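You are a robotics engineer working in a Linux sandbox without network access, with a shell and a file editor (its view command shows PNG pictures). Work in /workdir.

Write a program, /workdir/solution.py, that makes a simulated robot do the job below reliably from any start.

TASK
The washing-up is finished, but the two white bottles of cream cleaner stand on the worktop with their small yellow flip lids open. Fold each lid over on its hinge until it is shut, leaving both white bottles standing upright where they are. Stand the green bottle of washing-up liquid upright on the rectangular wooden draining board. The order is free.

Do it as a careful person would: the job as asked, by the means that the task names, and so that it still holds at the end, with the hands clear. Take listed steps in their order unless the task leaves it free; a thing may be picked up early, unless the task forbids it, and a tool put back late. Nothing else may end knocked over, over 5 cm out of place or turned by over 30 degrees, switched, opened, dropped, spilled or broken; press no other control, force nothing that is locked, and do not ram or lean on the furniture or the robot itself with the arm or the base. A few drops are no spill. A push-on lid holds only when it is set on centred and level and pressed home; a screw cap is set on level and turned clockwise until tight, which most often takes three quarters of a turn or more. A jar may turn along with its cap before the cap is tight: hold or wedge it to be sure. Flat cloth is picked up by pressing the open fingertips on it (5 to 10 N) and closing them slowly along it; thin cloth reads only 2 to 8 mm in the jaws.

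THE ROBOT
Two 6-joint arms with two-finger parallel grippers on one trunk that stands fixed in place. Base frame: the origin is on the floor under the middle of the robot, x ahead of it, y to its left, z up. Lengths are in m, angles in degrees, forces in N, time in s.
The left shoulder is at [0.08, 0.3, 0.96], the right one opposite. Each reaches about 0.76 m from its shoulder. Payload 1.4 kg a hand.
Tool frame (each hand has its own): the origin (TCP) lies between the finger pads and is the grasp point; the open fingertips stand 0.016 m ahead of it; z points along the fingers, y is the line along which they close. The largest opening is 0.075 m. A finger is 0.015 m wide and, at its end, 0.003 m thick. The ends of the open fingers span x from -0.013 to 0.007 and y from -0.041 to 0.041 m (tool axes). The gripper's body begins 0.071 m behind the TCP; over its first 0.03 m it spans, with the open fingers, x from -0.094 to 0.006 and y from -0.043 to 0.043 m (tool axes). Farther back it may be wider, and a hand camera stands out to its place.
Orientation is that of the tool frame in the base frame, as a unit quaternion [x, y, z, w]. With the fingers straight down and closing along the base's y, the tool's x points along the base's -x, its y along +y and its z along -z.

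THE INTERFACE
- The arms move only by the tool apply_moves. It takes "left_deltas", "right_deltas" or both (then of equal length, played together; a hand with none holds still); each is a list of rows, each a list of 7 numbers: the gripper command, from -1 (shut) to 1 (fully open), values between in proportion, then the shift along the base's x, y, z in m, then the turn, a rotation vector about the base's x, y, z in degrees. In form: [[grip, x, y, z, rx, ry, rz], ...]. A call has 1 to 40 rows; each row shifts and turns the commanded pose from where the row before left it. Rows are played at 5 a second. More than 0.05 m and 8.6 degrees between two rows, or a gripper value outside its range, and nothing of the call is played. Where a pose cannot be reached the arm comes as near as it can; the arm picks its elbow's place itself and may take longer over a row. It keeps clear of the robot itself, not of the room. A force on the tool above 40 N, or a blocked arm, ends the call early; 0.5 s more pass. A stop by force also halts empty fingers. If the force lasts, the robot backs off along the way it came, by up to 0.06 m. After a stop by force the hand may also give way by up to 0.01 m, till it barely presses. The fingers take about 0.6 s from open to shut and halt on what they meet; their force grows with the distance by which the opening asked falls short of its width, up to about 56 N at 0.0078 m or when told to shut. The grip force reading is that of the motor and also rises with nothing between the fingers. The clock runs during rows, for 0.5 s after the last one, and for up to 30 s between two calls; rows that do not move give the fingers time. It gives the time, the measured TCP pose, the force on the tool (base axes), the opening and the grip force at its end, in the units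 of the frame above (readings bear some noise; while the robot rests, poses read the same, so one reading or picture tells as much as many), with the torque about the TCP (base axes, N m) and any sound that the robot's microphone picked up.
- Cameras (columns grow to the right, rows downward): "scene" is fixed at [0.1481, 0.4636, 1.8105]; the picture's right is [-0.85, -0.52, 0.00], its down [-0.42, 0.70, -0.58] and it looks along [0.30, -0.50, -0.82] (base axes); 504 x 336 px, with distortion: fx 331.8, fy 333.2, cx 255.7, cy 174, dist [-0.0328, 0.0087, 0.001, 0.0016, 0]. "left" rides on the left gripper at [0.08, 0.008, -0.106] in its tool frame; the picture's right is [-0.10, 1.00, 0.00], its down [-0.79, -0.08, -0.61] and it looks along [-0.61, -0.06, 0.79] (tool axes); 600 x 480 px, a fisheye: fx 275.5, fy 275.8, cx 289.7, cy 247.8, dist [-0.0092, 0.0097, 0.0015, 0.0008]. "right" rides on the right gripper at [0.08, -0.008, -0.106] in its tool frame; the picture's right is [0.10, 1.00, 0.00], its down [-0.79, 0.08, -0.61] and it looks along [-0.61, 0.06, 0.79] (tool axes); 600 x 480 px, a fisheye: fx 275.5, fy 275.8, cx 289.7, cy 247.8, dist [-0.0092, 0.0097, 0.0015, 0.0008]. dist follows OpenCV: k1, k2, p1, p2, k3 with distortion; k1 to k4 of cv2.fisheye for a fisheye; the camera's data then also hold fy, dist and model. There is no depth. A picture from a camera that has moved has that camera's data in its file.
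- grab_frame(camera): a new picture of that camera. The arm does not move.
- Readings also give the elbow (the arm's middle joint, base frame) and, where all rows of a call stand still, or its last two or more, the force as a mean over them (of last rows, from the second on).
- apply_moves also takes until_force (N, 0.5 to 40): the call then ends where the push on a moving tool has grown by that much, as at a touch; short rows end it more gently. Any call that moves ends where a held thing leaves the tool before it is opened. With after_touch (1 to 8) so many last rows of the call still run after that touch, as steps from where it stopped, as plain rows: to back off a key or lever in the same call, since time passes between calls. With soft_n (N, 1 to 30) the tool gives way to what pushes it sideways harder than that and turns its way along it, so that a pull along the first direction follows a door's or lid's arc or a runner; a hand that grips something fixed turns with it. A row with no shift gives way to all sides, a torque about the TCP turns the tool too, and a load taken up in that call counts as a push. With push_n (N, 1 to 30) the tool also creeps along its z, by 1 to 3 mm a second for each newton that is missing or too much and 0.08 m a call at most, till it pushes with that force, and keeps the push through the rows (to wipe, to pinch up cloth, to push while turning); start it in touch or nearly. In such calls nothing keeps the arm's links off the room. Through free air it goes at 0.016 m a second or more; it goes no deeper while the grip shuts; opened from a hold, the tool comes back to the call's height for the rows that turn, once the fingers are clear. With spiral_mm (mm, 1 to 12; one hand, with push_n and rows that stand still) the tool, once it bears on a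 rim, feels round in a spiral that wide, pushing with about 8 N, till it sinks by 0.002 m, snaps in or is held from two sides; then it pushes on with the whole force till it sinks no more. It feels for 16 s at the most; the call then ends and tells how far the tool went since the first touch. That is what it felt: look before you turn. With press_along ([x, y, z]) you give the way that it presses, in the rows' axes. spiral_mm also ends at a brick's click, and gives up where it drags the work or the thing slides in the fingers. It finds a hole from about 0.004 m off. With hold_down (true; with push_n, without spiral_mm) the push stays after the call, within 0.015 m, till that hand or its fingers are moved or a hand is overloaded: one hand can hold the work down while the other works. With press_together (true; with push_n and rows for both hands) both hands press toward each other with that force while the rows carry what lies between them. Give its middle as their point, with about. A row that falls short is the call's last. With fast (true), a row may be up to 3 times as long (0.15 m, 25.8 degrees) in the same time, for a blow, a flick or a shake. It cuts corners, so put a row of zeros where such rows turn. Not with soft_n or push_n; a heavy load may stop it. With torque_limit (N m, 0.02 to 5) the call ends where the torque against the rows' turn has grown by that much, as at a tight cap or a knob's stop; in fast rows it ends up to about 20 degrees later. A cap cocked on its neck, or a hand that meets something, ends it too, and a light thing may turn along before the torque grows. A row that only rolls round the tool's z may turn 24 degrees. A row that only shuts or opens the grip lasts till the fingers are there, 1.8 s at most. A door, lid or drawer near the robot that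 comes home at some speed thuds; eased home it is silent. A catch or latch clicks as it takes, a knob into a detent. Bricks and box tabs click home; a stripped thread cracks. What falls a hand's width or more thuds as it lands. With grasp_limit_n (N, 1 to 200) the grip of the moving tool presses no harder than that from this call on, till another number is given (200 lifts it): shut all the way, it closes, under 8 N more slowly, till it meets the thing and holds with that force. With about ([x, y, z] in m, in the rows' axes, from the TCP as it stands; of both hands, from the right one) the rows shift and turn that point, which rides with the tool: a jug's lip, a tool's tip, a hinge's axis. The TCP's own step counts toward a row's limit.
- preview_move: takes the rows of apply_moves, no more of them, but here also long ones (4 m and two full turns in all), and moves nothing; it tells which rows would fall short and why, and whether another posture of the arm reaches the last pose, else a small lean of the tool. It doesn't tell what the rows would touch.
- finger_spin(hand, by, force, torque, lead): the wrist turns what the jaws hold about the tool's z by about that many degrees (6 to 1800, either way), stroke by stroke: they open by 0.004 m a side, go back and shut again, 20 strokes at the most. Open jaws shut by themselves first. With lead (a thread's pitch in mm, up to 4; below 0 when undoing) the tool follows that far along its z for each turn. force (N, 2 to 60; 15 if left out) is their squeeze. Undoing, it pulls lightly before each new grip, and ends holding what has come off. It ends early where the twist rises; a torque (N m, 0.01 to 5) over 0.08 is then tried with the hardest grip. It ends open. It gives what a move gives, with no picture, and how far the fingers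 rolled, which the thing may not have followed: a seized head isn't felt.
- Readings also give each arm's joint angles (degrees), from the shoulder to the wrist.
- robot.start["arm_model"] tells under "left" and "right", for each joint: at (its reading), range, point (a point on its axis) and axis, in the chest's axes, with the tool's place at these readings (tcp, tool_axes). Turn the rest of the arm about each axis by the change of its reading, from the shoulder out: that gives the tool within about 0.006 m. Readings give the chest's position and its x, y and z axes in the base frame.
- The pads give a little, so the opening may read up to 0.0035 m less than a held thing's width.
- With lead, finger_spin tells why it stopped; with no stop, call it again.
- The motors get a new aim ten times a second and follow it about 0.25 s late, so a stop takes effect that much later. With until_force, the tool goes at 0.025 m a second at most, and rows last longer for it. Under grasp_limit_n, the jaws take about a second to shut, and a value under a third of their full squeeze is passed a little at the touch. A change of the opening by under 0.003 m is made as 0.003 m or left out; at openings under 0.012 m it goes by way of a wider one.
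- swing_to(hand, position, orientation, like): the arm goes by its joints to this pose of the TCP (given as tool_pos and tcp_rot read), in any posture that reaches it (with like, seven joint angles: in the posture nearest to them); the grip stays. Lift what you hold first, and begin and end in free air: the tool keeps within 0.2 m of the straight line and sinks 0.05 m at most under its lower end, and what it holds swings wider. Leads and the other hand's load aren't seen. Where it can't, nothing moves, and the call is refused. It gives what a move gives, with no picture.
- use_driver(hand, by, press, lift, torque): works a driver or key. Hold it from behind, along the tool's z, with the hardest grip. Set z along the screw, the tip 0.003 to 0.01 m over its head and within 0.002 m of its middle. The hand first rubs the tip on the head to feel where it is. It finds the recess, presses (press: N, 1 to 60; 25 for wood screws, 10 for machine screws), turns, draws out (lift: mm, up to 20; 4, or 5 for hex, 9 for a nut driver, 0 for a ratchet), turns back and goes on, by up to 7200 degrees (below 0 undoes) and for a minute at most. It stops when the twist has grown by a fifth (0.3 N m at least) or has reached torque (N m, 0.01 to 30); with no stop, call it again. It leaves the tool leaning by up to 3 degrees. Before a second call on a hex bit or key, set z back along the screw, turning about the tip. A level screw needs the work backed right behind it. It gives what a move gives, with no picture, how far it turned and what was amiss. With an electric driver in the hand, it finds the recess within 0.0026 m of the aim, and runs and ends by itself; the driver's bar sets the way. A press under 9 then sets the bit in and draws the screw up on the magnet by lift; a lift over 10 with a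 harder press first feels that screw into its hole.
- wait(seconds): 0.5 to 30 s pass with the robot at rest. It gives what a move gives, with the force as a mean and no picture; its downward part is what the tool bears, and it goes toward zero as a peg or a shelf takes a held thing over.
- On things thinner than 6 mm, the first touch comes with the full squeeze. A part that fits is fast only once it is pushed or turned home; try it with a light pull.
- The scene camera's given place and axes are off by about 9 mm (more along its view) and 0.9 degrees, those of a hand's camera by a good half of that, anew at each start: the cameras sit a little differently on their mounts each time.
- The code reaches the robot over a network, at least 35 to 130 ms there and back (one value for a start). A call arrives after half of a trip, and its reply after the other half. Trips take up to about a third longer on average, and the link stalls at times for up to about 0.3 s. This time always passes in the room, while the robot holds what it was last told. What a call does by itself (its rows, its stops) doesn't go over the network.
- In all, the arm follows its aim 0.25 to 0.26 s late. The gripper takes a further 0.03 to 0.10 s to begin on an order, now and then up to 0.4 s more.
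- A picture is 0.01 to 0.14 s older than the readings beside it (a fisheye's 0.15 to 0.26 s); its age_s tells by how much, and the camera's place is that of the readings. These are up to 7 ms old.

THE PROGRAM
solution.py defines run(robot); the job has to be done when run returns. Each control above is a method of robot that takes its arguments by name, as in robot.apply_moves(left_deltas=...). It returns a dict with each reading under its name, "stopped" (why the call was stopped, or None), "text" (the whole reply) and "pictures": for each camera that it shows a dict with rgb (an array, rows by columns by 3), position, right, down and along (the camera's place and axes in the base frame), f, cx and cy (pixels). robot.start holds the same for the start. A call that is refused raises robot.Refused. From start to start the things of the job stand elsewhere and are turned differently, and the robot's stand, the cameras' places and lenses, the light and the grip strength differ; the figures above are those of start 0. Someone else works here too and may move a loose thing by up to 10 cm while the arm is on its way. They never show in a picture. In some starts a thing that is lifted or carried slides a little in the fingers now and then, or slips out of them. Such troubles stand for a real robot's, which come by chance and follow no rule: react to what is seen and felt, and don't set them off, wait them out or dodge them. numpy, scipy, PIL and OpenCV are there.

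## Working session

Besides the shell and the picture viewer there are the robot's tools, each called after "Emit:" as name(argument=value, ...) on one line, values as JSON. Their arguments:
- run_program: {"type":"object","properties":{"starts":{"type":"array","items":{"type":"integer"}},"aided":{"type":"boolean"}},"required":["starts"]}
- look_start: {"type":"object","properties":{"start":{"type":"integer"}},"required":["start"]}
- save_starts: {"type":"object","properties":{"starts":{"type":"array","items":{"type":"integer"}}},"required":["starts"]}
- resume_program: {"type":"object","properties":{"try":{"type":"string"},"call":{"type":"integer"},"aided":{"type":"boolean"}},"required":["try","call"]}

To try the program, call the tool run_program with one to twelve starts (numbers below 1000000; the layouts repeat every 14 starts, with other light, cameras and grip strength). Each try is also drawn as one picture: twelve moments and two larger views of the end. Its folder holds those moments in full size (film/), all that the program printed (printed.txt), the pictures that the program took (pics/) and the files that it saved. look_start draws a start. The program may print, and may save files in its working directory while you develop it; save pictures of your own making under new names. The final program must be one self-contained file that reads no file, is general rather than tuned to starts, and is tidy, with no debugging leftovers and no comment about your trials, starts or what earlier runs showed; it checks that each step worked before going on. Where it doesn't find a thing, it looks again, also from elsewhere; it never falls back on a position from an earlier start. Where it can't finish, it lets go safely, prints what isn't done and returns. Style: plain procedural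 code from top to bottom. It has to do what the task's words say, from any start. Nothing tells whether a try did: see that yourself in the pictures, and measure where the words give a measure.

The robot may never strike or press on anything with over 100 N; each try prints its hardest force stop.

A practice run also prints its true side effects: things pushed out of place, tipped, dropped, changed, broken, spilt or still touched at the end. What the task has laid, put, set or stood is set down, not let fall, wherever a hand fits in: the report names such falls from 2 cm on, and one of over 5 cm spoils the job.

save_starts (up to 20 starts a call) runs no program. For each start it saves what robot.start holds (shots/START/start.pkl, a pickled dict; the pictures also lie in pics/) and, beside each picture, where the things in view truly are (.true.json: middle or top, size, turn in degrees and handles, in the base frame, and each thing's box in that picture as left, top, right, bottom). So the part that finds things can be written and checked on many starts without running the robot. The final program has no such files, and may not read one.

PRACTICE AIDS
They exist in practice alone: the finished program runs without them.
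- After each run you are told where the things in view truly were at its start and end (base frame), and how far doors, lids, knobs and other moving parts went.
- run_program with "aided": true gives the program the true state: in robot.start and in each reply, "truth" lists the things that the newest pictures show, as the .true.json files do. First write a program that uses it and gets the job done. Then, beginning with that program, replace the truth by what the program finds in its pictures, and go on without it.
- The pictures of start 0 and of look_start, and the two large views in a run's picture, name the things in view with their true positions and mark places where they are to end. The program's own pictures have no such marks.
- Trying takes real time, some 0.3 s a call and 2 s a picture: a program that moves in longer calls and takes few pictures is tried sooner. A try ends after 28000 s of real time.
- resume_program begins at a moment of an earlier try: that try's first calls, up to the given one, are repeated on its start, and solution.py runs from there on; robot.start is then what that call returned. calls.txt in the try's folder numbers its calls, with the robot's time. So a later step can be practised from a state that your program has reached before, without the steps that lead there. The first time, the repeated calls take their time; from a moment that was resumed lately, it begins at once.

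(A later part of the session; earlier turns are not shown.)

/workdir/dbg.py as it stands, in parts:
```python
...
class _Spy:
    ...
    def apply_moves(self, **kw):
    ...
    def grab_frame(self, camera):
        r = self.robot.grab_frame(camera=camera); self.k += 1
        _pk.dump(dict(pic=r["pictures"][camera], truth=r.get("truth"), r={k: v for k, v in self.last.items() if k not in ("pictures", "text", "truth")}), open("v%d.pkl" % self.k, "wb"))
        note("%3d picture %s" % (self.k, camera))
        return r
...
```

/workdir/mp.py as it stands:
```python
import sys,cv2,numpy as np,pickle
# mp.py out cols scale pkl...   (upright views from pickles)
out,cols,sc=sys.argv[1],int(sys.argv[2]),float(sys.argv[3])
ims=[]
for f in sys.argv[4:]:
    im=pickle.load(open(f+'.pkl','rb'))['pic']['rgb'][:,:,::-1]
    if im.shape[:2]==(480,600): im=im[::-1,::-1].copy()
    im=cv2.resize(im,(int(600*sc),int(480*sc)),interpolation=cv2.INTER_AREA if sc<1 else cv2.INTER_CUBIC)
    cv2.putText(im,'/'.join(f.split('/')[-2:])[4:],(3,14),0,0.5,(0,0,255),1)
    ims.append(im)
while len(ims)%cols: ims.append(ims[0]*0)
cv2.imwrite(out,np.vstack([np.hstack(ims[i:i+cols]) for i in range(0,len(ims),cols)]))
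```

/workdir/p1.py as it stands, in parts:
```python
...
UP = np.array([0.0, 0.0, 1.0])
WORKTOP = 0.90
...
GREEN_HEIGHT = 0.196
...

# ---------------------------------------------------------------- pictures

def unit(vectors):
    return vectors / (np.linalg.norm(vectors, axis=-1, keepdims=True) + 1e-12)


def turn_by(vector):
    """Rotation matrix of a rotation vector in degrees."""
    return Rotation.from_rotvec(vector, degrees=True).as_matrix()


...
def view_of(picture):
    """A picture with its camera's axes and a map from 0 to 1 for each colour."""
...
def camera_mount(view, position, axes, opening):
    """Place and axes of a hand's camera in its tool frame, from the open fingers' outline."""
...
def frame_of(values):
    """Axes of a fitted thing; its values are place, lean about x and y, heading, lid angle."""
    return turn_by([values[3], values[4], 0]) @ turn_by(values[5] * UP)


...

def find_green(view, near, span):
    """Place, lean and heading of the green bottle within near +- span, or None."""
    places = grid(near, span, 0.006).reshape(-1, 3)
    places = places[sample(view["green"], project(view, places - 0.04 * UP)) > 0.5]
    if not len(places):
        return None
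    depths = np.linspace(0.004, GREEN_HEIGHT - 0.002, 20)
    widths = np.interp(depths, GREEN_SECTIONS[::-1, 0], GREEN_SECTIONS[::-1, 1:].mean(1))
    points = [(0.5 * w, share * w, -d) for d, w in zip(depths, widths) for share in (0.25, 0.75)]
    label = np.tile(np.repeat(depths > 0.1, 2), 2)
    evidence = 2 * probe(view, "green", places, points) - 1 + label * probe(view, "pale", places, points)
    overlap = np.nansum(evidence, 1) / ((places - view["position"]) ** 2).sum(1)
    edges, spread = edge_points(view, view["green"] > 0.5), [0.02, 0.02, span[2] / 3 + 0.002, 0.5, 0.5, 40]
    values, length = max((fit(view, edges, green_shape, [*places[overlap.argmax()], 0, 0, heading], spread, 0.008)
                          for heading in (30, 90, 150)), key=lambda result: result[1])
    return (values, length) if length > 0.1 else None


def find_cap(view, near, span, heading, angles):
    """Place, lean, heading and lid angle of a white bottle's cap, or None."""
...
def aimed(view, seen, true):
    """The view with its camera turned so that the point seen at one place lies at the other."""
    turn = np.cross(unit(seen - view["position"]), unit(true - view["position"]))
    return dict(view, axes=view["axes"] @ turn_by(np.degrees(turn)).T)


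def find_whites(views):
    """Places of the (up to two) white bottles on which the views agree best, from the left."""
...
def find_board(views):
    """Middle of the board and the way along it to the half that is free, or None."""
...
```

```bash
cd /workdir && for s in 1 4; do sed -e 's/ L1.*//' runs/014_start$s/log.txt | tail -n +7 | cut -c1-210; done
```

```text
  7 picture right
     camera_mount 0.9390243902439024
     find_green (array([  0.4872,  -0.2334,   1.0848,  -1.6946,   0.2257, 127.3042]), np.float64(0.32418611163225836))
  8 t11.7 r n5 g1.00 d[ 90  26 -25] r[ 0 -8  8] -> [ 0.359  -0.2537  1.1211] y8.1 d29.7 r-0.1 F[0 0 3] w0.0749/0   
  9 picture right
     find_green (array([  0.4973,  -0.2381,   1.0856,  -2.0556,   0.0421, 125.3316]), np.float64(0.3148378226345807))
 10 t13.8 r n6 g1.00 d[ 79   6 -28] r[  4 -29   1] -> [ 0.4385 -0.2463  1.0931] y8.8 d0.2 r-0.1 F[1 3 4] w0.0749/0   
 11 picture right
     find_green (array([ 0.5034, -0.2453,  1.0836,  0.123 ,  0.5625, 64.4222]), np.float64(0.2181861959735209))
 12 t15.3 r n3 g1.00 d[35 -4 -3] r[0 0 0] -> [ 0.4725 -0.2516  1.0819] y8.9 d1.0 r-0.1 F[-4  1 -2] w0.0749/0   
 13 t16.2 r n2 g1.00 d[1 2 8] r[ 0 -1  0] -> [ 0.474  -0.2504  1.089 ] y9.0 d-0.2 r-0.1 F[-6 -1 -4] w0.0749/0   
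 14 picture right
     find_green (array([ 0.4998, -0.2432,  1.0826,  0.2745, -0.214 , 69.4346]), np.float64(0.19065678977707928))
 15 t17.7 r n3 g1.00 d[26  7 -1] r[0 0 0] -> [ 0.5    -0.2431  1.0894] y9.1 d-0.2 r-0.0 F[-4 -1 -1] w0.0749/0   
 16 picture right
     find_green (array([  0.5036,  -0.2432,   1.0857,  -2.7089,  -1.2861, 124.3209]), np.float64(0.16950879247984654))
 17 t19.7 r n4 g-1.00 d[0 0 0] r[0 0 0] -> [ 0.5005 -0.2429  1.0892] y9.1 d-0.2 r-0.0 F[-4 -1  0] w0.0302/50   
 18 picture right
     find_green (array([  0.5039,  -0.2427,   1.086 ,  -2.904 ,  -1.6553, 121.9429]), np.float64(0.1964828700018319))
 19 t21.0 r n2 g-1.00 d[0 0 8] r[ 0 -2  0] -> [ 0.5004 -0.2427  1.0895] y8.9 d-0.3 r-0.0 F[-2 -1  0] w0.0302/50   
 20 t21.9 r n2 g-1.00 d[0 0 8] r[ 0 -2  0] -> [ 0.5008 -0.243   1.0896] y8.9 d-0.4 r-0.0 F[0 0 0] w0.0302/50   
 21 t22.9 r n2 g-1.00 d[0 0 8] r[ 0 -2  0] -> [ 0.5007 -0.243   1.0898] y9.0 d-0.4 r-0.1 F[ 0  0 -3] w0.0302/50   
 22 t23.8 r n2 g-1.00 d[0 0 8] r[ 0 -2  0] -> [ 0.5008 -0.2427  1.0901] y9.1 d-0.5 r-0.0 F[-1 -1  0] w0.0302/50   
 23 t24.8 r n2 g-1.00 d[0 0 8] r[ 0 -2  0] -> [ 0.5005 -0.2426  1.0904] y8.9 d-0.5 r-0.0 F[ 1 -1 -1] w0.0302/50   
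 24 t25.7 r n2 g-1.00 d[0 0 8] r[ 0 -2  0] -> [ 0.5005 -0.2421  1.0907] y8.9 d-0.7 r0.1 F[ 0  0 -2] w0.0302/50   
 25 t26.7 r n2 g-1.00 d[0 0 8] r[ 0 -2  0] -> [ 0.501  -0.242   1.0922] y8.9 d-1.0 r0.1 F[ 0 -1 -2] w0.0302/50   
 26 t28.2 r n5 g-1.00 d[-1 -1 32] r[0 1 0] -> [ 0.5034 -0.242   1.1148] y8.9 d-0.0 r0.2 F[  0  -1 -11] w0.0302/50   
 27 t29.2 r n2 g-1.00 d[-3 -1  9] r[0 0 0] -> [ 0.5006 -0.2423  1.1257] y9.2 d-0.0 r0.1 F[ -2   0 -10] w0.0302/50   
 28 picture right
     find_green (array([  0.5036,  -0.2422,   1.1227,  -2.8895,  -1.0953, 124.1701]), np.float64(0.21138418256680258))
 29 t31.0 r n5 g-1.00 d[44 12 -2] r[ 0  0 -1] -> [ 0.54   -0.2325  1.1235] y8.4 d0.7 r-0.1 F[-4 -3 -6] w0.0302/50   
 30 t32.6 r n5 g-1.00 d[48 15  1] r[ 0 -1  0] -> [ 0.5893 -0.2182  1.1222] y8.6 d-0.1 r-0.2 F[-5 -2 -6] w0.0302/49   
 31 t34.0 r n4 g-1.00 d[43 13  2] r[0 0 1] -> [ 0.6337 -0.2064  1.1286] y9.2 d-1.1 r-0.2 F[ 0 -1 -5] w0.0302/50   
 32 t35.3 r n4 g-1.00 d[42 14 -4] r[0 1 1] -> [ 0.6766 -0.1912  1.1219] y9.8 d0.1 r-0.1 F[-3 -1 -5] w0.0302/50   
 33 t36.6 r n4 g-1.00 d[43 11  2] r[0 0 0] -> [ 0.7214 -0.1804  1.1223] y10.1 d-0.2 r-0.1 F[-10  -3 -10] w0.0302/50   
 34 t37.6 r n2 g-1.00 d[-1  0  2] r[0 0 0] -> [ 0.7212 -0.1801  1.1228] y10.1 d0.1 r0.1 F[-6 -2 -8] w0.0302/50   
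 35 picture right
     find_green (array([  0.7299,  -0.1808,   1.1233,  -0.9433,   0.2524, 115.4288]), np.float64(0.18647956474818772))
 36 t38.8 r n2 g-1.00 d[ 0  0 -5] r[0 0 0] -> [ 0.7211 -0.1802  1.1226] y10.1 d0.1 r0.0 F[ 0 -1 -3] w0.0302/50   
 37 t39.8 r n2 g-1.00 d[ 0  0 -5] r[0 0 0] -> [ 0.7209 -0.1801  1.118 ] y10.1 d0.2 r0.1 F[ 0  0 -4] w0.0302/50   
 38 t40.7 r n2 g-1.00 d[ 0  0 -5] r[0 0 0] -> [ 0.7208 -0.1801  1.1145] y10.1 d-0.1 r0.1 F[ 4 -1 -3] w0.0302/50   
 39 t41.7 r n2 g-1.00 d[ 0  0 -5] r[0 0 0] -> [ 0.7211 -0.18    1.1141] y10.2 d-0.9 r0.1 F[ 2  1 -2] w0.0302/50   
 40 t42.6 r n2 g-1.00 d[  0   0 -12] r[0 2 0] -> [ 0.7211 -0.1802  1.1134] y10.2 d-1.7 r0.0 F[ 4  0 -2] w0.0302/50   
 41 t43.7 r n2 g-1.00 d[  0   0 -12] r[0 2 0] -> [ 0.7206 -0.1804  1.1127] y10.3 d-2.2 r-0.1 F[ 2  0 -1] w0.0302/50   
 42 t44.6 r n2 g-1.00 d[  0   0 -12] r[0 2 0] -> [ 0.7204 -0.1801  1.1124] y10.2 d-2.2 r-0.0 F[6 2 1] w0.0302/50   
 43 t45.6 r n2 g-1.00 d[  0   0 -12] r[0 2 0] -> [ 0.7202 -0.1807  1.1123] y10.2 d-2.6 r-0.1 F[13  2  2] w0.0302/50   
 44 t46.5 r n2 g-1.00 d[  0   0 -12] r[0 2 0] -> [ 0.72   -0.18    1.1117] y10.3 d-2.9 r-0.2 F[7 0 2] w0.0302/50   
 45 t47.5 r n2 g-1.00 d[  0   0 -12] r[0 2 0] -> [ 0.7204 -0.181   1.1112] y10.2 d-3.1 r-0.2 F[6 2 3] w0.0302/50   
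 46 t48.4 r n2 g-1.00 d[  0   0 -12] r[0 2 0] -> [ 0.7206 -0.1822  1.1107] y10.2 d-3.2 r-0.3 F[3 1 3] w0.0302/50   
 47 t50.0 r n4 g0.10 d[0 0 0] r[0 0 0] -> [ 0.7192 -0.1807  1.1023] y10.2 d-1.4 r-0.1 F[3 0 1] w0.0413/0   
 48 t51.7 r n4 g1.00 d[0 0 0] r[0 0 0] -> [ 0.7183 -0.1807  1.0964] y10.4 d-0.4 r0.3 F[0 1 1] w0.0749/0   
 49 t53.0 r n4 g1.00 d[-79 -14   0] r[0 0 0] -> [ 0.6422 -0.194   1.0835] y10.4 d1.2 r0.3 F[5 1 0] w0.0749/0   
 50 picture right
  7 picture right
     camera_mount 0.9390243902439024
     find_green (array([ 0.5238, -0.2091,  1.1017, -1.0574, -0.1346, 32.4132]), np.float64(0.3499162979343361))
  8 t12.4 r n6 g1.00 d[128  46 -23] r[ 1 -8 11] -> [ 0.3955 -0.2357  1.1209] y10.7 d29.6 r0.2 F[-1  0  0] w0.0751/0   
  9 picture right
     find_green (array([ 0.5234, -0.2114,  1.1025, -1.4832, -0.0279, 29.9618]), np.float64(0.30713351447866205))
 10 t14.6 r n6 g1.00 d[ 69  13 -10] r[  5 -29   0] -> [ 0.4663 -0.2216  1.1128] y11.0 d-0.1 r-0.2 F[-2  0  2] w0.0751/0   
 11 picture right
     find_green (array([ 0.5266, -0.2123,  1.105 , -2.1651, -0.3424, 39.1468]), np.float64(0.16826218404841098))
 12 t16.2 r n3 g1.00 d[31  4 -2] r[0 0 0] -> [ 0.4941 -0.2177  1.1021] y11.2 d0.9 r-0.2 F[-4  0  0] w0.0751/0   
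 13 t17.2 r n2 g1.00 d[3 0 9] r[ 0 -1  0] -> [ 0.4976 -0.2178  1.115 ] y11.0 d-0.7 r-0.2 F[-2  0 -2] w0.0751/0   
 14 t18.2 r n2 g1.00 d[ 0  0 -4] r[0 1 0] -> [ 0.4981 -0.2182  1.1125] y11.4 d-0.2 r0.1 F[-3  0 -1] w0.0751/0   
 15 picture right
     find_green (array([ 0.5239, -0.2142,  1.104 , -1.1342, -0.2341, 39.3271]), np.float64(0.15053432239504505))
 16 t19.7 r n3 g1.00 d[26  4 -4] r[0 0 0] -> [ 0.5233 -0.2139  1.1062] y11.2 d0.7 r0.1 F[-4 -1 -2] w0.0751/0   
 17 t20.7 r n2 g1.00 d[1 0 3] r[ 0 -1  0] -> [ 0.524  -0.2139  1.1085] y11.0 d0.3 r0.0 F[-3 -1 -1] w0.0751/0   
 18 picture right
     find_green (array([ 0.5164, -0.2149,  1.1031, -0.8712,  0.1967, 33.3765]), np.float64(0.14624223180460416))
 19 t22.8 r n4 g-1.00 d[0 0 0] r[0 0 0] -> [ 0.525  -0.214   1.1097] y11.0 d-0.1 r-0.0 F[-3  0  1] w0.0281/60   
 20 picture right
     find_green (array([ 0.5178, -0.2161,  1.1036, -1.0871,  0.5081, 33.3602]), np.float64(0.17009029249441848))
 21 t24.2 r n2 g-1.00 d[0 0 8] r[ 0 -2  0] -> [ 0.5252 -0.2146  1.1102] y10.9 d-0.2 r-0.0 F[-1  0  0] w0.0281/60   
 22 t25.2 r n2 g-1.00 d[0 0 8] r[ 0 -2  0] -> [ 0.5251 -0.2144  1.1106] y10.9 d-0.3 r-0.0 F[1 0 0] w0.0281/60   
 23 t26.2 r n2 g-1.00 d[0 0 8] r[ 0 -2  0] -> [ 0.5251 -0.2148  1.111 ] y10.9 d-0.4 r-0.0 F[-1  0  0] w0.0281/61   
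 24 t27.2 r n2 g-1.00 d[0 0 8] r[ 0 -2  0] -> [ 0.525  -0.2149  1.1113] y10.9 d-0.8 r-0.1 F[0 0 1] w0.0281/60   
 25 t28.2 r n2 g-1.00 d[0 0 8] r[ 0 -2  0] -> [ 0.5252 -0.2151  1.1117] y10.9 d-0.9 r-0.1 F[0 0 0] w0.0281/60   
 26 t29.2 r n2 g-1.00 d[0 0 8] r[ 0 -2  0] -> [ 0.5252 -0.215   1.1121] y11.0 d-1.1 r-0.0 F[ 0  1 -2] w0.0281/60   
 27 t30.2 r n2 g-1.00 d[0 0 8] r[ 0 -2  0] -> [ 0.526  -0.2148  1.1139] y10.9 d-1.7 r-0.0 F[ 0  0 -2] w0.0281/60   
 28 t31.8 r n5 g-1.00 d[-1  1 31] r[0 2 0] -> [ 0.5269 -0.2133  1.1326] y11.0 d0.6 r0.1 F[ 2  1 -7] w0.0281/60   
 29 t33.0 r n3 g-1.00 d[-2 -1 12] r[ 0 -1  0] -> [ 0.5272 -0.2136  1.1448] y11.0 d0.2 r0.0 F[ 0  0 -8] w0.0281/59   
 30 picture right
     find_green (array([ 0.5172, -0.2153,  1.1392, -1.4717,  0.0123, 33.6073]), np.float64(0.16409704843534995))
 31 t34.7 r n4 g-1.00 d[37  1  0] r[ 0  0 -1] -> [ 0.5591 -0.2122  1.1474] y10.2 d-0.0 r0.0 F[-5  0 -7] w0.0281/60   
 32 t36.1 r n4 g-1.00 d[44  0 -3] r[ 0  0 -1] -> [ 0.6015 -0.2113  1.1456] y9.2 d-0.1 r-0.2 F[-6 -1 -7] w0.0281/60   
 33 t37.5 r n4 g-1.00 d[40  0 -1] r[ 0  0 -1] -> [ 0.6434 -0.2113  1.1465] y8.7 d-1.0 r0.0 F[-7 -1 -9] w0.0281/60   
 34 t38.9 r n4 g-1.00 d[38  1 -2] r[0 1 0] -> [ 0.6821 -0.2097  1.143 ] y8.3 d0.2 r0.0 F[-10  -1  -9] w0.0281/60   
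 35 t40.3 r n4 g-1.00 d[38  1  2] r[0 0 0] -> [ 0.7216 -0.2081  1.1433] y7.9 d-0.1 r-0.0 F[-9 -1 -8] w0.0281/60   
 36 t41.3 r n2 g-1.00 d[-2 -1  1] r[0 0 0] -> [ 0.7214 -0.2093  1.1424] y7.9 d0.2 r0.0 F[-6 -1 -6] w0.0281/60   
 37 picture right
     find_green (array([ 0.7113, -0.2107,  1.1363, -0.8256, -0.4793, 29.2801]), np.float64(0.1726432074287098))
 38 t42.7 r n2 g-1.00 d[ 0  0 -5] r[0 0 0] -> [ 0.7213 -0.2094  1.1414] y7.8 d0.2 r0.0 F[ 2  1 -2] w0.0281/60   
 39 t43.7 r n2 g-1.00 d[ 0  0 -5] r[0 0 0] -> [ 0.7217 -0.2099  1.1349] y7.6 d0.4 r0.0 F[ 5  0 -2] w0.0281/60   
 40 t44.7 r n2 g-1.00 d[ 0  0 -5] r[0 0 0] -> [ 0.7223 -0.2093  1.1344] y7.6 d-0.6 r-0.0 F[ 4  1 -2] w0.0281/60   
 41 t45.6 r n2 g-1.00 d[ 0  0 -5] r[0 0 0] -> [ 0.7233 -0.2093  1.1346] y7.7 d-1.5 r-0.0 F[ 7  0 -1] w0.0281/60   
 42 t46.6 r n2 g-1.00 d[  0   0 -12] r[0 2 0] -> [ 0.7223 -0.2084  1.1345] y7.6 d-2.1 r0.0 F[14  2  2] w0.0281/59   
 43 t47.6 r n2 g-1.00 d[  0   0 -12] r[0 2 0] -> [ 0.7225 -0.2096  1.1339] y7.7 d-2.3 r-0.1 F[9 2 2] w0.0281/60   
 44 t48.6 r n2 g-1.00 d[  0   0 -12] r[0 2 0] -> [ 0.721  -0.2087  1.1331] y7.6 d-2.6 r-0.0 F[-2 -1 -3] w0.0281/59   
 45 t49.6 r n2 g-1.00 d[  0   0 -12] r[0 2 0] -> [ 0.721  -0.2101  1.133 ] y7.8 d-2.7 r-0.0 F[9 2 2] w0.0281/59   
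 46 t50.6 r n2 g-1.00 d[  0   0 -12] r[0 2 0] -> [ 0.7207 -0.2094  1.1325] y7.6 d-3.0 r-0.0 F[10  1  4] w0.0281/59   
 47 t51.6 r n2 g-1.00 d[  0   0 -12] r[0 2 0] -> [ 0.7209 -0.2094  1.1322] y7.7 d-3.5 r0.0 F[9 2 2] w0.0281/59   
 48 t52.6 r n2 g-1.00 d[  0   0 -12] r[0 2 0] -> [ 0.7202 -0.2097  1.1319] y7.6 d-3.7 r-0.1 F[8 2 4] w0.0281/60   
 49 t54.2 r n4 g0.10 d[0 0 0] r[0 0 0] -> [ 0.7184 -0.2098  1.1158] y7.7 d-0.4 r-0.1 F[4 0 3] w0.0411/0   
 50 t56.3 r n4 g1.00 d[0 0 0] r[0 0 0] -> [ 0.7183 -0.2094  1.1167] y7.9 d-0.6 r-0.1 F[-2  0 -2] w0.0751/0   
 51 t57.7 r n4 g1.00 d[-79 -11   0] r[0 0 0] -> [ 0.6387 -0.2206  1.1018] y7.5 d1.9 r-0.1 F[5 0 2] w0.0751/0   
 52 picture right
```

```bash
cd /workdir && for s in 1 4; do grep -E "^ ?[0-9]+ t" runs/014_start$s/log.txt | tail -n +13 | sed -E 's/ L[12] [0-9.]+\[[^]]*\]//g; s/ F\[[^]]*\] w[0-9.\/]*//; s/ t[0-9.]+ r n[0-9]+//' | awk 'NR%2==0' ; done; python3 mp.py tmp/m.png 4 0.7 runs/014_start1/{v11,v16,v18,v35} runs/014_start4/{v15,v20,v37,v52}
```

```text
 27 g-1.00 d[-3 -1  9] r[0 0 0] -> [ 0.5006 -0.2423  1.1257] y9.2 d-0.0 r0.1    G [0.497, -0.239, 1.047] tilt 1 foot 0.934
 30 g-1.00 d[48 15  1] r[ 0 -1  0] -> [ 0.5893 -0.2182  1.1222] y8.6 d-0.1 r-0.2    G [0.586, -0.216, 1.043] tilt 1 foot 0.93
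 32 g-1.00 d[42 14 -4] r[0 1 1] -> [ 0.6766 -0.1912  1.1219] y9.8 d0.1 r-0.1    G [0.672, -0.188, 1.041] tilt 1 foot 0.928
 34 g-1.00 d[-1  0  2] r[0 0 0] -> [ 0.7212 -0.1801  1.1228] y10.1 d0.1 r0.1    G [0.716, -0.176, 1.041] tilt 1 foot 0.928
 37 g-1.00 d[ 0  0 -5] r[0 0 0] -> [ 0.7209 -0.1801  1.118 ] y10.1 d0.2 r0.1    G [0.716, -0.176, 1.036] tilt 1 foot 0.923
 39 g-1.00 d[ 0  0 -5] r[0 0 0] -> [ 0.7211 -0.18    1.1141] y10.2 d-0.9 r0.1    G [0.718, -0.175, 1.033] tilt 0 foot 0.92
 41 g-1.00 d[  0   0 -12] r[0 2 0] -> [ 0.7206 -0.1804  1.1127] y10.3 d-2.2 r-0.1    G [0.718, -0.175, 1.033] tilt 1 foot 0.92
 43 g-1.00 d[  0   0 -12] r[0 2 0] -> [ 0.7202 -0.1807  1.1123] y10.2 d-2.6 r-0.1    G [0.718, -0.175, 1.033] tilt 1 foot 0.92
 45 g-1.00 d[  0   0 -12] r[0 2 0] -> [ 0.7204 -0.181   1.1112] y10.2 d-3.1 r-0.2    G [0.718, -0.175, 1.033] tilt 1 foot 0.92
 47 g0.10 d[0 0 0] r[0 0 0] -> [ 0.7192 -0.1807  1.1023] y10.2 d-1.4 r-0.1    G [0.719, -0.174, 1.033] tilt 0 foot 0.92
 49 g1.00 d[-79 -14   0] r[0 0 0] -> [ 0.6422 -0.194   1.0835] y10.4 d1.2 r0.3    G [0.719, -0.174, 1.033] tilt 0 foot 0.92
 27 g-1.00 d[0 0 8] r[ 0 -2  0] -> [ 0.526  -0.2148  1.1139] y10.9 d-1.7 r-0.0    G [0.517, -0.215, 1.014] tilt 1 foot 0.901
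 29 g-1.00 d[-2 -1 12] r[ 0 -1  0] -> [ 0.5272 -0.2136  1.1448] y11.0 d0.2 r0.0    G [0.514, -0.215, 1.045] tilt 2 foot 0.931
 32 g-1.00 d[44  0 -3] r[ 0  0 -1] -> [ 0.6015 -0.2113  1.1456] y9.2 d-0.1 r-0.2    G [0.589, -0.211, 1.046] tilt 1 foot 0.932
 34 g-1.00 d[38  1 -2] r[0 1 0] -> [ 0.6821 -0.2097  1.143 ] y8.3 d0.2 r0.0    G [0.669, -0.208, 1.043] tilt 2 foot 0.929
 36 g-1.00 d[-2 -1  1] r[0 0 0] -> [ 0.7214 -0.2093  1.1424] y7.9 d0.2 r0.0    G [0.709, -0.208, 1.041] tilt 2 foot 0.927
 39 g-1.00 d[ 0  0 -5] r[0 0 0] -> [ 0.7217 -0.2099  1.1349] y7.6 d0.4 r0.0    G [0.709, -0.209, 1.033] tilt 2 foot 0.919
 41 g-1.00 d[ 0  0 -5] r[0 0 0] -> [ 0.7233 -0.2093  1.1346] y7.7 d-1.5 r-0.0    G [0.714, -0.208, 1.033] tilt 1 foot 0.92
 43 g-1.00 d[  0   0 -12] r[0 2 0] -> [ 0.7225 -0.2096  1.1339] y7.7 d-2.3 r-0.1    G [0.713, -0.208, 1.033] tilt 1 foot 0.92
 45 g-1.00 d[  0   0 -12] r[0 2 0] -> [ 0.721  -0.2101  1.133 ] y7.8 d-2.7 r-0.0    G [0.712, -0.208, 1.033] tilt 1 foot 0.92
 47 g-1.00 d[  0   0 -12] r[0 2 0] -> [ 0.7209 -0.2094  1.1322] y7.7 d-3.5 r0.0    G [0.712, -0.208, 1.033] tilt 1 foot 0.92
 49 g0.10 d[0 0 0] r[0 0 0] -> [ 0.7184 -0.2098  1.1158] y7.7 d-0.4 r-0.1    G [0.714, -0.205, 1.033] tilt 0 foot 0.92
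 51 g1.00 d[-79 -11   0] r[0 0 0] -> [ 0.6387 -0.2206  1.1018] y7.5 d1.9 r-0.1    G [0.714, -0.205, 1.033] tilt 0 foot 0.92
```

View /workdir/tmp/m.png

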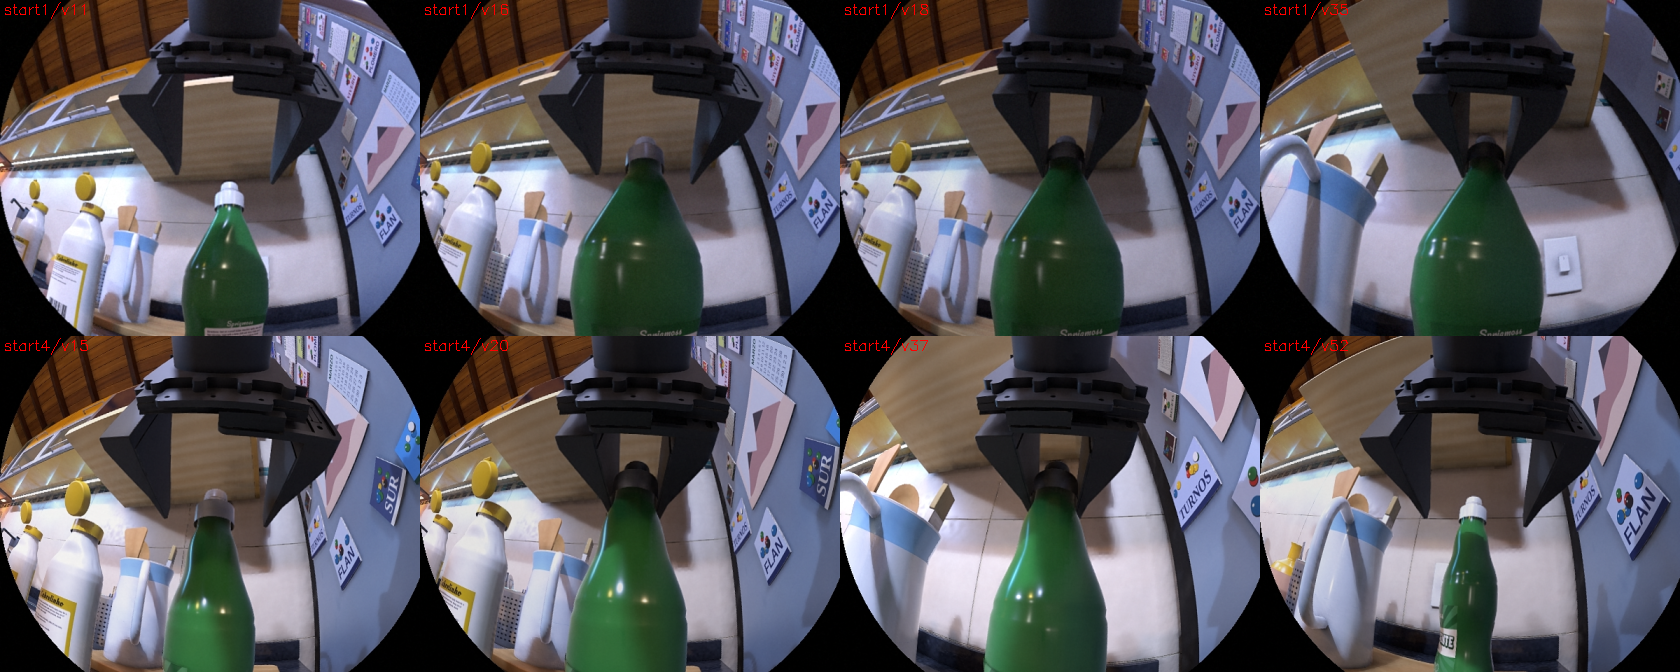

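```bash
cd /workdir
python3 - <<'EOF'
s=open('/workdir/p1.py').read()
s=s.replace('''def find_green(view, near, span):''','''def find_green(view, near, span, headings=(30, 90, 150)):''')
s=s.replace("for heading in (30, 90, 150)), key=lambda result: result[1])\n    return (values, length) if length > 0.1 else None","for heading in headings), key=lambda result: result[1])\n    return values if length > (0.15 if span[0] > 0.2 else 0.09) else None")
open('/workdir/p1.py','w').write(s)
EOF
cat > p2.py <<'EOF'


# ---------------------------------------------------------------- moving

def pointing(heading, dip):
    """Tool axes with the fingers toward the heading, dipped below level, the camera beneath."""
    return turn_by(heading * UP) @ turn_by([0, 90 + dip, 0])


def from_shoulder(arm, place):
    """Level distance and heading from the arm's shoulder to the place."""
    x, y = place[0] - 0.06, place[1] - 0.3 * arm["side"]
    return np.hypot(x, y), np.degrees(np.arctan2(y, x))


def read(arm, name):
    return np.array(arm["reading"][f"{arm['hand']}_{name}"])


def pose(arm):
    return read(arm, "tool_pos"), Rotation.from_quat(read(arm, "tcp_rot")).as_matrix()


def play(arm, rows, **options):
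    """Plays rows of shift and turn; tells whether they ran to their end."""
    rows = [[arm["grip"], *map(float, row)] for row in rows]
    arm["reading"] = arm["robot"].apply_moves(**{arm["hand"] + "_deltas": rows}, **options)
    return arm["reading"]["stopped"] is None


def shift(arm, by, turn=(0, 0, 0), step=0.03):
    count = min(int(max(np.linalg.norm(by) / step, np.linalg.norm(turn) / 7)) + 1, 39)
    return play(arm, [np.r_[by, turn] / count] * count + [np.zeros(6)])


def move(arm, position, axes, step=0.03, within=0.02):
    """Moves the tool by what it is read to lack, until it is within the given distance."""
    for _ in range(4):
        now, frame = pose(arm)
        turn = Rotation.from_matrix(axes @ frame.T).as_rotvec(degrees=True)
        if not shift(arm, position - now, turn, step):
            return False
        if np.linalg.norm(pose(arm)[0] - position) < within:
            break
    return True


def set_grip(arm, grip):
    if grip != arm["grip"]:
        arm["grip"] = grip
        play(arm, [np.zeros(6)] * 4)


def look(arm):
    view = view_of(arm["robot"].grab_frame(camera=arm["hand"])["pictures"][arm["hand"]])
    position, axes = pose(arm)
    if arm["mount_share"] < 0.88 and arm["grip"] == OPEN:
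        mount, share = camera_mount(view, position, axes, read(arm, "grip_width"))
        if share > arm["mount_share"]:
            arm["mount"], arm["mount_share"] = mount, share
    return dict(view, position=position + axes @ arm["mount"][0], axes=arm["mount"][1] @ axes.T)


def rest(arm):
    move(arm, np.array([0.27, 0.28 * arm["side"], 1.14]), pointing(min(0, -30 * arm["side"]), 38))


def unfold(arm):
    """From hanging fingers to the resting place, keeping off the worktop's edge."""
    (x, y, z), axes = pose(arm)
    dip = -np.degrees(np.arcsin(axes[2, 2]))
    move(arm, np.array([x - 0.035, y, max(z, 0.95) + 0.06]), pointing(0, min(75, dip - 5)))
    move(arm, np.array([min(x - 0.035, 0.4), y, 1.12]), pointing(0, 50))
    rest(arm)


def withdraw(arm):
    """Draws the empty hand back along its fingers from over the worktop, and rests it."""
    position, axes = pose(arm)
    if position[0] > 0.36:
        shift(arm, (0.36 - position[0]) * unit(axes[:, 2] * [1, 1, 0]))
    set_grip(arm, OPEN)
    rest(arm)


# ---------------------------------------------------------------- the survey

def survey(left, right, foot, attempt):
    """The green bottle, the white bottles and the board. The green bottle, whose foot is at the
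    given height, serves to bring the cameras' aims into agreement."""
    y, heading = LOOKOUTS[attempt % len(LOOKOUTS)]
    rest(right)
    views = [look(right), view_of(right["robot"].grab_frame(camera="scene")["pictures"]["scene"])]
    if attempt:
        move(left, np.array([0.27, y + 0.45, 1.22]), pointing(heading - 45, 38))
    views.append(look(left))
    if attempt:
        rest(left)
    move(right, np.array([0.31, y, 1.22]), pointing(heading, 38))
    views.append(look(right))

    height = foot + GREEN_HEIGHT
    greens = [find_green(view, [0.55, -0.1, height], [0.3, 0.6, 0.06 * (view["model"] == "fisheye")])
              for view in views]
    green = next((greens[i] for i in (3, 0, 2, 1) if greens[i] is not None), None)
    if green is not None:
        if greens[0] is not None and np.linalg.norm(greens[0][:2] - green[:2]) > 0.03:
            return None, [], None
        views = [aimed(view, seen[:3] - 0.1 * UP, np.r_[green[:2], height - 0.1])
                 for view, seen in zip(views, greens) if seen is not None]
    return green, find_whites(views), find_board(views)


# ---------------------------------------------------------------- the green bottle

def clear_heading(arm, place, whites):
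    """The heading nearest to the arm's own at which the hand passes the white bottles."""
    def room(heading):
        line = place + np.linspace(-0.3, 0, 31)[:, None] * pointing(heading, 0)[:, 2]
        return min([0.1] + [np.linalg.norm((line - white)[:, :2], axis=1).min() for white in whites])

    return max(from_shoulder(arm, place)[1] + np.array([0, 10, -10, 20, -20, 30]), key=room)


def grasp_green(arm, green, whites):
    """Closes in on the bottle, look by look, and takes its cap; gives the bottle as held."""
    for gap, dip, span in ((0.14, 30, 0.12), (0.075, 0, 0.03), (0.04, 0, 0.012), (0, 0, 0.008)):
        heading = clear_heading(arm, green[:3], whites)
        place = green[:3] - gap * pointing(heading, 0)[:, 2] + (0.025 if dip else 0.005) * UP
        if not move(arm, place, pointing(heading, dip), 0.03 if gap > 0.05 else 0.015, 0.003 + gap / 10):
            return None
        headings = (30, 90, 150) if dip else (green[5],)
        seen = find_green(look(arm), green[:3], [span, span, min(span, 0.03)], headings)
        if seen is None or np.linalg.norm(seen[:2] - green[:2]) > min(span + 0.005, 0.035):
            return None
        green = seen
    set_grip(arm, SHUT)
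    if not 0.022 < read(arm, "grip_width") < 0.036:
        set_grip(arm, OPEN)
        return None
    return green


def route(start, end, whites):
    """Places from start to end, about 5 cm apart, that keep off the white bottles."""
    count = int(np.linalg.norm(end - start) / 0.045) + 1
    places = np.linspace(start, end, count + 1)[1:]
    for white in whites:
        away = (places[:-1] - white) * [1, 1, 0]
        places[:-1] += unit(away) * np.maximum(0.13 - np.linalg.norm(away, axis=1), 0)[:, None]
    return places


def slide_of(arm, held):
    """How far the bottle has slid down from its place in the tool frame; None if it is gone."""
    if read(arm, "grip_width") < 0.006:
        return None
    position, axes = pose(arm)
    expected = position + axes @ held[:3]
    heading = held[5] + np.degrees(np.arctan2(axes[1, 2], axes[0, 2]))
    seen = find_green(look(arm), expected - 0.009 * UP, [0.006, 0.006, 0.018], (heading,))
    return 0.0 if seen is None else max(0.0, expected[2] - seen[2])


def set_down(arm):
    """Lowers the bottle until it is borne, eases the arm and lets go; gives the tool's height."""
    start = pose(arm)[0][2]
    for lowered in np.arange(0.008, 0.1, 0.008):
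        shift(arm, -0.008 * UP)
        if pose(arm)[0][2] - (start - lowered) > 0.016:
            break
    position, axes = pose(arm)
    shift(arm, -(SAG - 0.012) * UP, DROOP * axes[:, 1], 0.01)
    set_grip(arm, 0.1)
    set_grip(arm, OPEN)
    return position[2]


def carry_green(arm, green, spot, whites):
    """Carries the held bottle low to the spot and stands it there; tells whether it stands."""
    start, axes = pose(arm)
    held = np.r_[(green[:3] - start) @ axes, 0, 0, green[5] - np.degrees(np.arctan2(axes[1, 2], axes[0, 2]))]
    shift(arm, SAG * UP, -DROOP * axes[:, 1], 0.01)
    slide, arrived = 0.0, False
    for place in [start, *route(start, np.r_[spot[:2], start[2]], whites)]:
        axes = pointing(clear_heading(arm, place, whites), 0)
        arrived = move(arm, place + (LIFT + slide) * UP, axes, 0.015, 0.007)
        slide = slide_of(arm, held)
        if slide is None:
            set_grip(arm, OPEN)
            return False
        if not arrived:
            break
    rise = set_down(arm) - start[2] - slide
    position = pose(arm)[0]
    move(arm, position - 0.12 * axes[:, 2] + 0.01 * UP, axes)
    standing = find_green(look(arm), position, [0.03, 0.03, 0.03])
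    return arrived and rise > 0.012 and standing is not None


def stand_green(left, right):
    """Stands the green bottle on the board; gives whether it did, and the white bottles."""
    whites = []
    for attempt in range(6):
        green, found, board = survey(left, right, WORKTOP, attempt)
        whites = max(found, whites, key=len)
        if green is None or board is None or (len(found) < 2 and attempt < 2):
            continue
        middle, way = board
        nearer = np.cross(UP, way) * -np.sign(np.cross(UP, way)[0])
        spots = [middle + along * way + across * nearer for along, across in SPOTS]
        spot = min(spots, key=lambda place: max(from_shoulder(right, place)[0], 0.69))
        green = grasp_green(right, green, whites)
        done = green is not None and carry_green(right, green, spot, whites)
        withdraw(right)
        if done:
            return True, whites
    return False, whites


# ---------------------------------------------------------------- the lids

def tip_to(arm, cap, offset, axes, step=0.03, within=0.02):
    """Brings the shut fingers' tip to an offset from the cap, given in the cap's own axes."""
    return move(arm, cap[:3] + frame_of(cap) @ offset - axes @ TIP, axes, step, within)


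def look_at_cap(arm, cap, span, angles):
    return find_cap(look(arm), cap[:3], [span, span, min(span, 0.04)], cap[5], angles)


def fold_lid(arm, cap, axes):
    """Pushes the open lid from behind over its hinge, until it lies on its catch."""
    return (tip_to(arm, cap, [-0.065, 0, 0.022], axes, within=0.004)
            and tip_to(arm, cap, [-0.02, 0, 0.026], axes, 0.005)
            and tip_to(arm, cap, [0.006, 0, 0.022], axes, 0.005, 0.003)
            and tip_to(arm, cap, [0.008, 0, 0.013], axes, 0.005))


def snap_lid(arm, cap, axes):
    """Snaps the folded lid home with a short push from above, brisker each time."""
    for stride in STRIDES:
        tip_to(arm, cap, ABOVE_LID, axes, within=0.004)
        cap = look_at_cap(arm, cap, 0.015, (5, 60, 120))
        if cap is None or cap[6] > 45:
            return False
        tip_to(arm, cap, ABOVE_LID, axes, within=0.003)
        down = np.r_[-stride * UP, 0, 0, 0]
        play(arm, [down, down, 0 * down, -down, -down], fast=stride > 0.05)
        if "click" in (arm["reading"].get("heard") or ""):
            return True
    return False


def shut_lid(arm, place):
    """Shuts the lid of the white bottle near the place; tells whether it is shut."""
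    heading = from_shoulder(arm, place)[1]
    move(arm, place - 0.15 * pointing(heading, 0)[:, 2] + 0.05 * UP, pointing(heading, 28))
    cap = look_at_cap(arm, np.r_[place, 0, 0, 0], 0.1, (5, 60, 120))
    if cap is None:
        return False

    # With the hand side-on, the wrist gives way least under a downward push.
    axes = pointing(from_shoulder(arm, cap)[1] - 40 * arm["side"], 8)
    tip_to(arm, cap, np.array([-0.055, 0, 0.03]) - 0.05 * axes[:, 2], axes, within=0.006)
    cap = look_at_cap(arm, cap, 0.035, (5, 60, 120))
    if cap is None:
        return False
    set_grip(arm, TOGETHER)
    shut = (cap[6] < 30 or fold_lid(arm, cap, axes)) and snap_lid(arm, cap, axes)
    tip_to(arm, cap, ABOVE_LID, axes)
    tip_to(arm, cap, np.array([-0.055, 0, 0.05]) - 0.05 * axes[:, 2], axes)
    look_at_cap(arm, cap, 0.02, (0,))
    return shut


def run(robot):
    left, right = (dict(robot=robot, hand=hand, side=side, reading=robot.start, grip=OPEN, mount_share=-1)
                   for hand, side in (("left", 1), ("right", -1)))
    unfold(right)
    unfold(left)
    standing, whites = stand_green(left, right)
    if not standing:
        print("Not done: the green bottle does not stand on the draining board.")
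    for index, place in enumerate(whites):
        arm = right if index == 1 and from_shoulder(right, place)[0] < 0.6 else left
        for attempt in range(2):
            shut = shut_lid(arm, place)
            withdraw(arm)
            if shut:
                break
        else:
            print("Not done: a lid is not shut.")
EOF
python3 - <<'EOF'
s=open('/workdir/p1.py').read()
s=s.replace('''

# ---------------------------------------------------------------- pictures
''','''
OPEN, TOGETHER, SHUT = 1.0, -0.95, -1.0
TIP = np.array([0.007, 0.0, 0.016])
LOOKOUTS = [(-0.2, 5), (-0.27, 12), (-0.12, -5)]    # the right hand's y and heading
SPOTS = [(0.09, 0.025), (0.1, 0.04), (0.115, 0.05)]  # along and across the board from its middle
LIFT = 0.042
SAG, DROOP = 0.056, 11.0    # how far the arm sinks and the wrist dips under the green bottle
ABOVE_LID = np.array([0.007, 0.0, 0.05])
STRIDES = (0.04, 0.05, 0.05, 0.06, 0.07, 0.08)


# ---------------------------------------------------------------- pictures
''')
open('/workdir/p1.py','w').write(s)
EOF
cat p1.py p2.py dbg.py > solution.py && python3 -c "import solution" && rm -f log.txt
```

```text
(no output)
```

Emit:
run_program(starts=[1,6,11], aided=true)

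```text
start 1: the program ran to its end; ended at 179 s after 162 calls; force stops 0; side effects: none; picture: runs/015_start1/film.png
truly, at the start (base frame, m): cream cleaner flip lid middle [0.517, 0.17, 1.122], turned to 120.0 degrees (shut 0.0, open 150.0); second cream cleaner flip lid middle [0.497, -0.03, 1.122], turned to 120.0 degrees (shut 0.0, open 150.0); washing-up liquid middle [0.498, -0.241, 1.012], turned 124.0 degrees; draining board middle [0.75, -0.09, 0.91], turned -90.0 degrees; cream cleaner middle [0.55, 0.17, 1.003], turned 90.0 degrees; end top drawer middle [0.61, -0.277, 0.735], slid to 0.0 (shut 0.0, open 0.4); cream cleaner middle [0.53, -0.03, 1.003], turned 90.0 degrees; sink cupboard right door middle [0.423, 0.198, 0.481], turned to 0.0 degrees (shut 0.0, open 100.0)
truly, at the end (base frame, m): cream cleaner flip lid middle [0.55, 0.17, 1.11], turned to -0.0 degrees (shut 0.0, open 150.0); second cream cleaner flip lid middle [0.53, -0.03, 1.112], turned to 5.2 degrees (shut 0.0, open 150.0); washing-up liquid middle [0.712, -0.171, 1.033], turned 126.0 degrees; draining board middle [0.75, -0.09, 0.91], turned -90.0 degrees; cream cleaner middle [0.55, 0.17, 1.003], turned 90.0 degrees; magnetic card middle [0.457, -0.598, 1.13], turned -180.0 degrees; cream cleaner middle [0.53, -0.03, 1.003], turned 90.0 degrees; magnetic note pad middle [0.476, -0.598, 1.291], turned -180.0 degrees; magnetic card middle [0.541, -0.598, 1.135], turned 180.0 degrees
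truly, parts that move: cream cleaner flip lid turns from 0 (shut) to 150 (open) degrees: 120 at the start, -0 to 120 on the way, -0 at the end; second cream cleaner flip lid turns from 0 (shut) to 150 (open) degrees: 120 at the start, 5.2 to 120 on the way, 5.2 at the end; end top drawer slides from 0 (shut) to 400 (open) mm: 0 at the start, 0 to 0 on the way, 0 at the end; sink cupboard right door turns from 0 (shut) to 100 (open) degrees: 0 at the start, 0 to 0 on the way, 0 at the end; microwave timer turns from 0 (shut) to 280 (open) degrees: 0 at the start, 0 to 0 on the way, 0 at the end; worktop light switch turns from -10 (shut) to 10 (open) degrees: 10 at the start, 10 to 10 on the way, 10 at the end
Not done: a lid is not shut.

start 6: the program ran to its end; ended at 124 s after 103 calls; force stops 0; side effects: none; picture: runs/015_start6/film.png
truly, at the start (base frame, m): cream cleaner flip lid middle [0.467, 0.093, 1.122], turned to 120.0 degrees (shut 0.0, open 150.0); second cream cleaner flip lid middle [0.447, -0.107, 1.122], turned to 120.0 degrees (shut 0.0, open 150.0); washing-up liquid middle [0.459, -0.332, 1.013], turned -36.0 degrees; draining board middle [0.7, -0.167, 0.91], turned -90.0 degrees; magnetic card middle [0.407, -0.448, 1.13], turned -180.0 degrees; magnetic card middle [0.491, -0.448, 1.135], turned 180.0 degrees; cream cleaner middle [0.48, -0.107, 1.003], turned 90.0 degrees; cream cleaner middle [0.5, 0.093, 1.003], turned 90.0 degrees; magnetic note pad middle [0.426, -0.448, 1.291], turned -180.0 degrees; magnetic card middle [0.652, -0.448, 1.121], turned 180.0 degrees; magnetic landscape picture middle [0.568, -0.448, 1.274], turned -180.0 degrees; wooden spatula middle [0.652, -0.06, 1.056], turned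 164.0 degrees; enamel jug middle [0.656, -0.087, 1.02], turned -148.0 degrees; pastry brush middle [0.701, -0.1, 1.05], turned -67.0 degrees; end top drawer middle [0.56, -0.127, 0.735], slid to 0.0 (shut 0.0, open 0.4); wooden spoon middle [0.705, -0.036, 1.06], turned 63.0 degrees
truly, at the end (base frame, m): cream cleaner flip lid middle [0.5, 0.093, 1.11], turned to -0.0 degrees (shut 0.0, open 150.0); second cream cleaner flip lid middle [0.48, -0.107, 1.11], turned to -0.0 degrees (shut 0.0, open 150.0); washing-up liquid middle [0.703, -0.257, 1.032], turned -26.0 degrees; draining board middle [0.7, -0.167, 0.91], turned -90.0 degrees; magnetic card middle [0.407, -0.448, 1.13], turned -180.0 degrees; magnetic note pad middle [0.426, -0.448, 1.291], turned -180.0 degrees; magnetic card middle [0.491, -0.448, 1.135], turned 180.0 degrees; cream cleaner middle [0.48, -0.107, 1.003], turned 90.0 degrees; cream cleaner middle [0.5, 0.093, 1.003], turned 90.0 degrees; magnetic card middle [0.395, -0.448, 1.425], turned -180.0 degrees; magnetic landscape picture middle [0.568, -0.448, 1.274], turned -180.0 degrees; magnetic card middle [0.652, -0.448, 1.121], turned 180.0 degrees; magnetic card middle [0.408, -0.448, 1.506], turned -180.0 degrees
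truly, parts that move: cream cleaner flip lid turns from 0 (shut) to 150 (open) degrees: 120 at the start, -0 to 120 on the way, -0 at the end; second cream cleaner flip lid turns from 0 (shut) to 150 (open) degrees: 120 at the start, -0 to 120 on the way, -0 at the end; end top drawer slides from 0 (shut) to 400 (open) mm: 0 at the start, 0 to 0 on the way, 0 at the end; worktop light switch turns from -10 (shut) to 10 (open) degrees: 10 at the start, 10 to 10 on the way, 10 at the end

start 11: the program ran to its end; ended at 150 s after 121 calls; force stops 0; side effects: none; picture: runs/015_start11/film.png
truly, at the start (base frame, m): cream cleaner flip lid middle [0.517, 0.351, 1.122], turned to 120.0 degrees (shut 0.0, open 150.0); second cream cleaner flip lid middle [0.497, 0.151, 1.122], turned to 120.0 degrees (shut 0.0, open 150.0); washing-up liquid middle [0.497, -0.141, 1.012], turned 98.0 degrees; draining board middle [0.75, 0.091, 0.91], turned -90.0 degrees; cream cleaner middle [0.55, 0.351, 1.003], turned 90.0 degrees; cream cleaner middle [0.53, 0.151, 1.003], turned 90.0 degrees; magnetic card middle [0.457, -0.498, 1.13], turned -180.0 degrees; end top drawer middle [0.61, -0.177, 0.735], slid to 0.0 (shut 0.0, open 0.4); sink cupboard right door middle [0.423, 0.298, 0.481], turned to 0.0 degrees (shut 0.0, open 100.0); wooden spatula middle [0.702, 0.198, 1.056], turned 164.0 degrees
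truly, at the end (base frame, m): cream cleaner flip lid middle [0.55, 0.351, 1.11], turned to -0.0 degrees (shut 0.0, open 150.0); second cream cleaner flip lid middle [0.53, 0.151, 1.11], turned to -0.0 degrees (shut 0.0, open 150.0); washing-up liquid middle [0.709, -0.032, 1.032], turned 101.0 degrees; draining board middle [0.75, 0.091, 0.91], turned -90.0 degrees; magnetic card middle [0.457, -0.498, 1.13], turned -180.0 degrees; cream cleaner middle [0.55, 0.351, 1.003], turned 90.0 degrees; cream cleaner middle [0.53, 0.151, 1.003], turned 90.0 degrees; magnetic note pad middle [0.476, -0.498, 1.291], turned -180.0 degrees; magnetic card middle [0.541, -0.498, 1.135], turned 180.0 degrees; magnetic card middle [0.445, -0.498, 1.425], turned -180.0 degrees; magnetic landscape picture middle [0.618, -0.498, 1.274], turned -180.0 degrees
truly, parts that move: cream cleaner flip lid turns from 0 (shut) to 150 (open) degrees: 120 at the start, -0 to 120 on the way, -0 at the end; second cream cleaner flip lid turns from 0 (shut) to 150 (open) degrees: 120 at the start, -0 to 120 on the way, -0 at the end; end top drawer slides from 0 (shut) to 400 (open) mm: 0 at the start, 0 to 0 on the way, 0 at the end; sink cupboard right door turns from 0 (shut) to 100 (open) degrees: 0 at the start, 0 to 0 on the way, 0 at the end; worktop light switch turns from -10 (shut) to 10 (open) degrees: 10 at the start, 10 to 10 on the way, 10 at the end
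```

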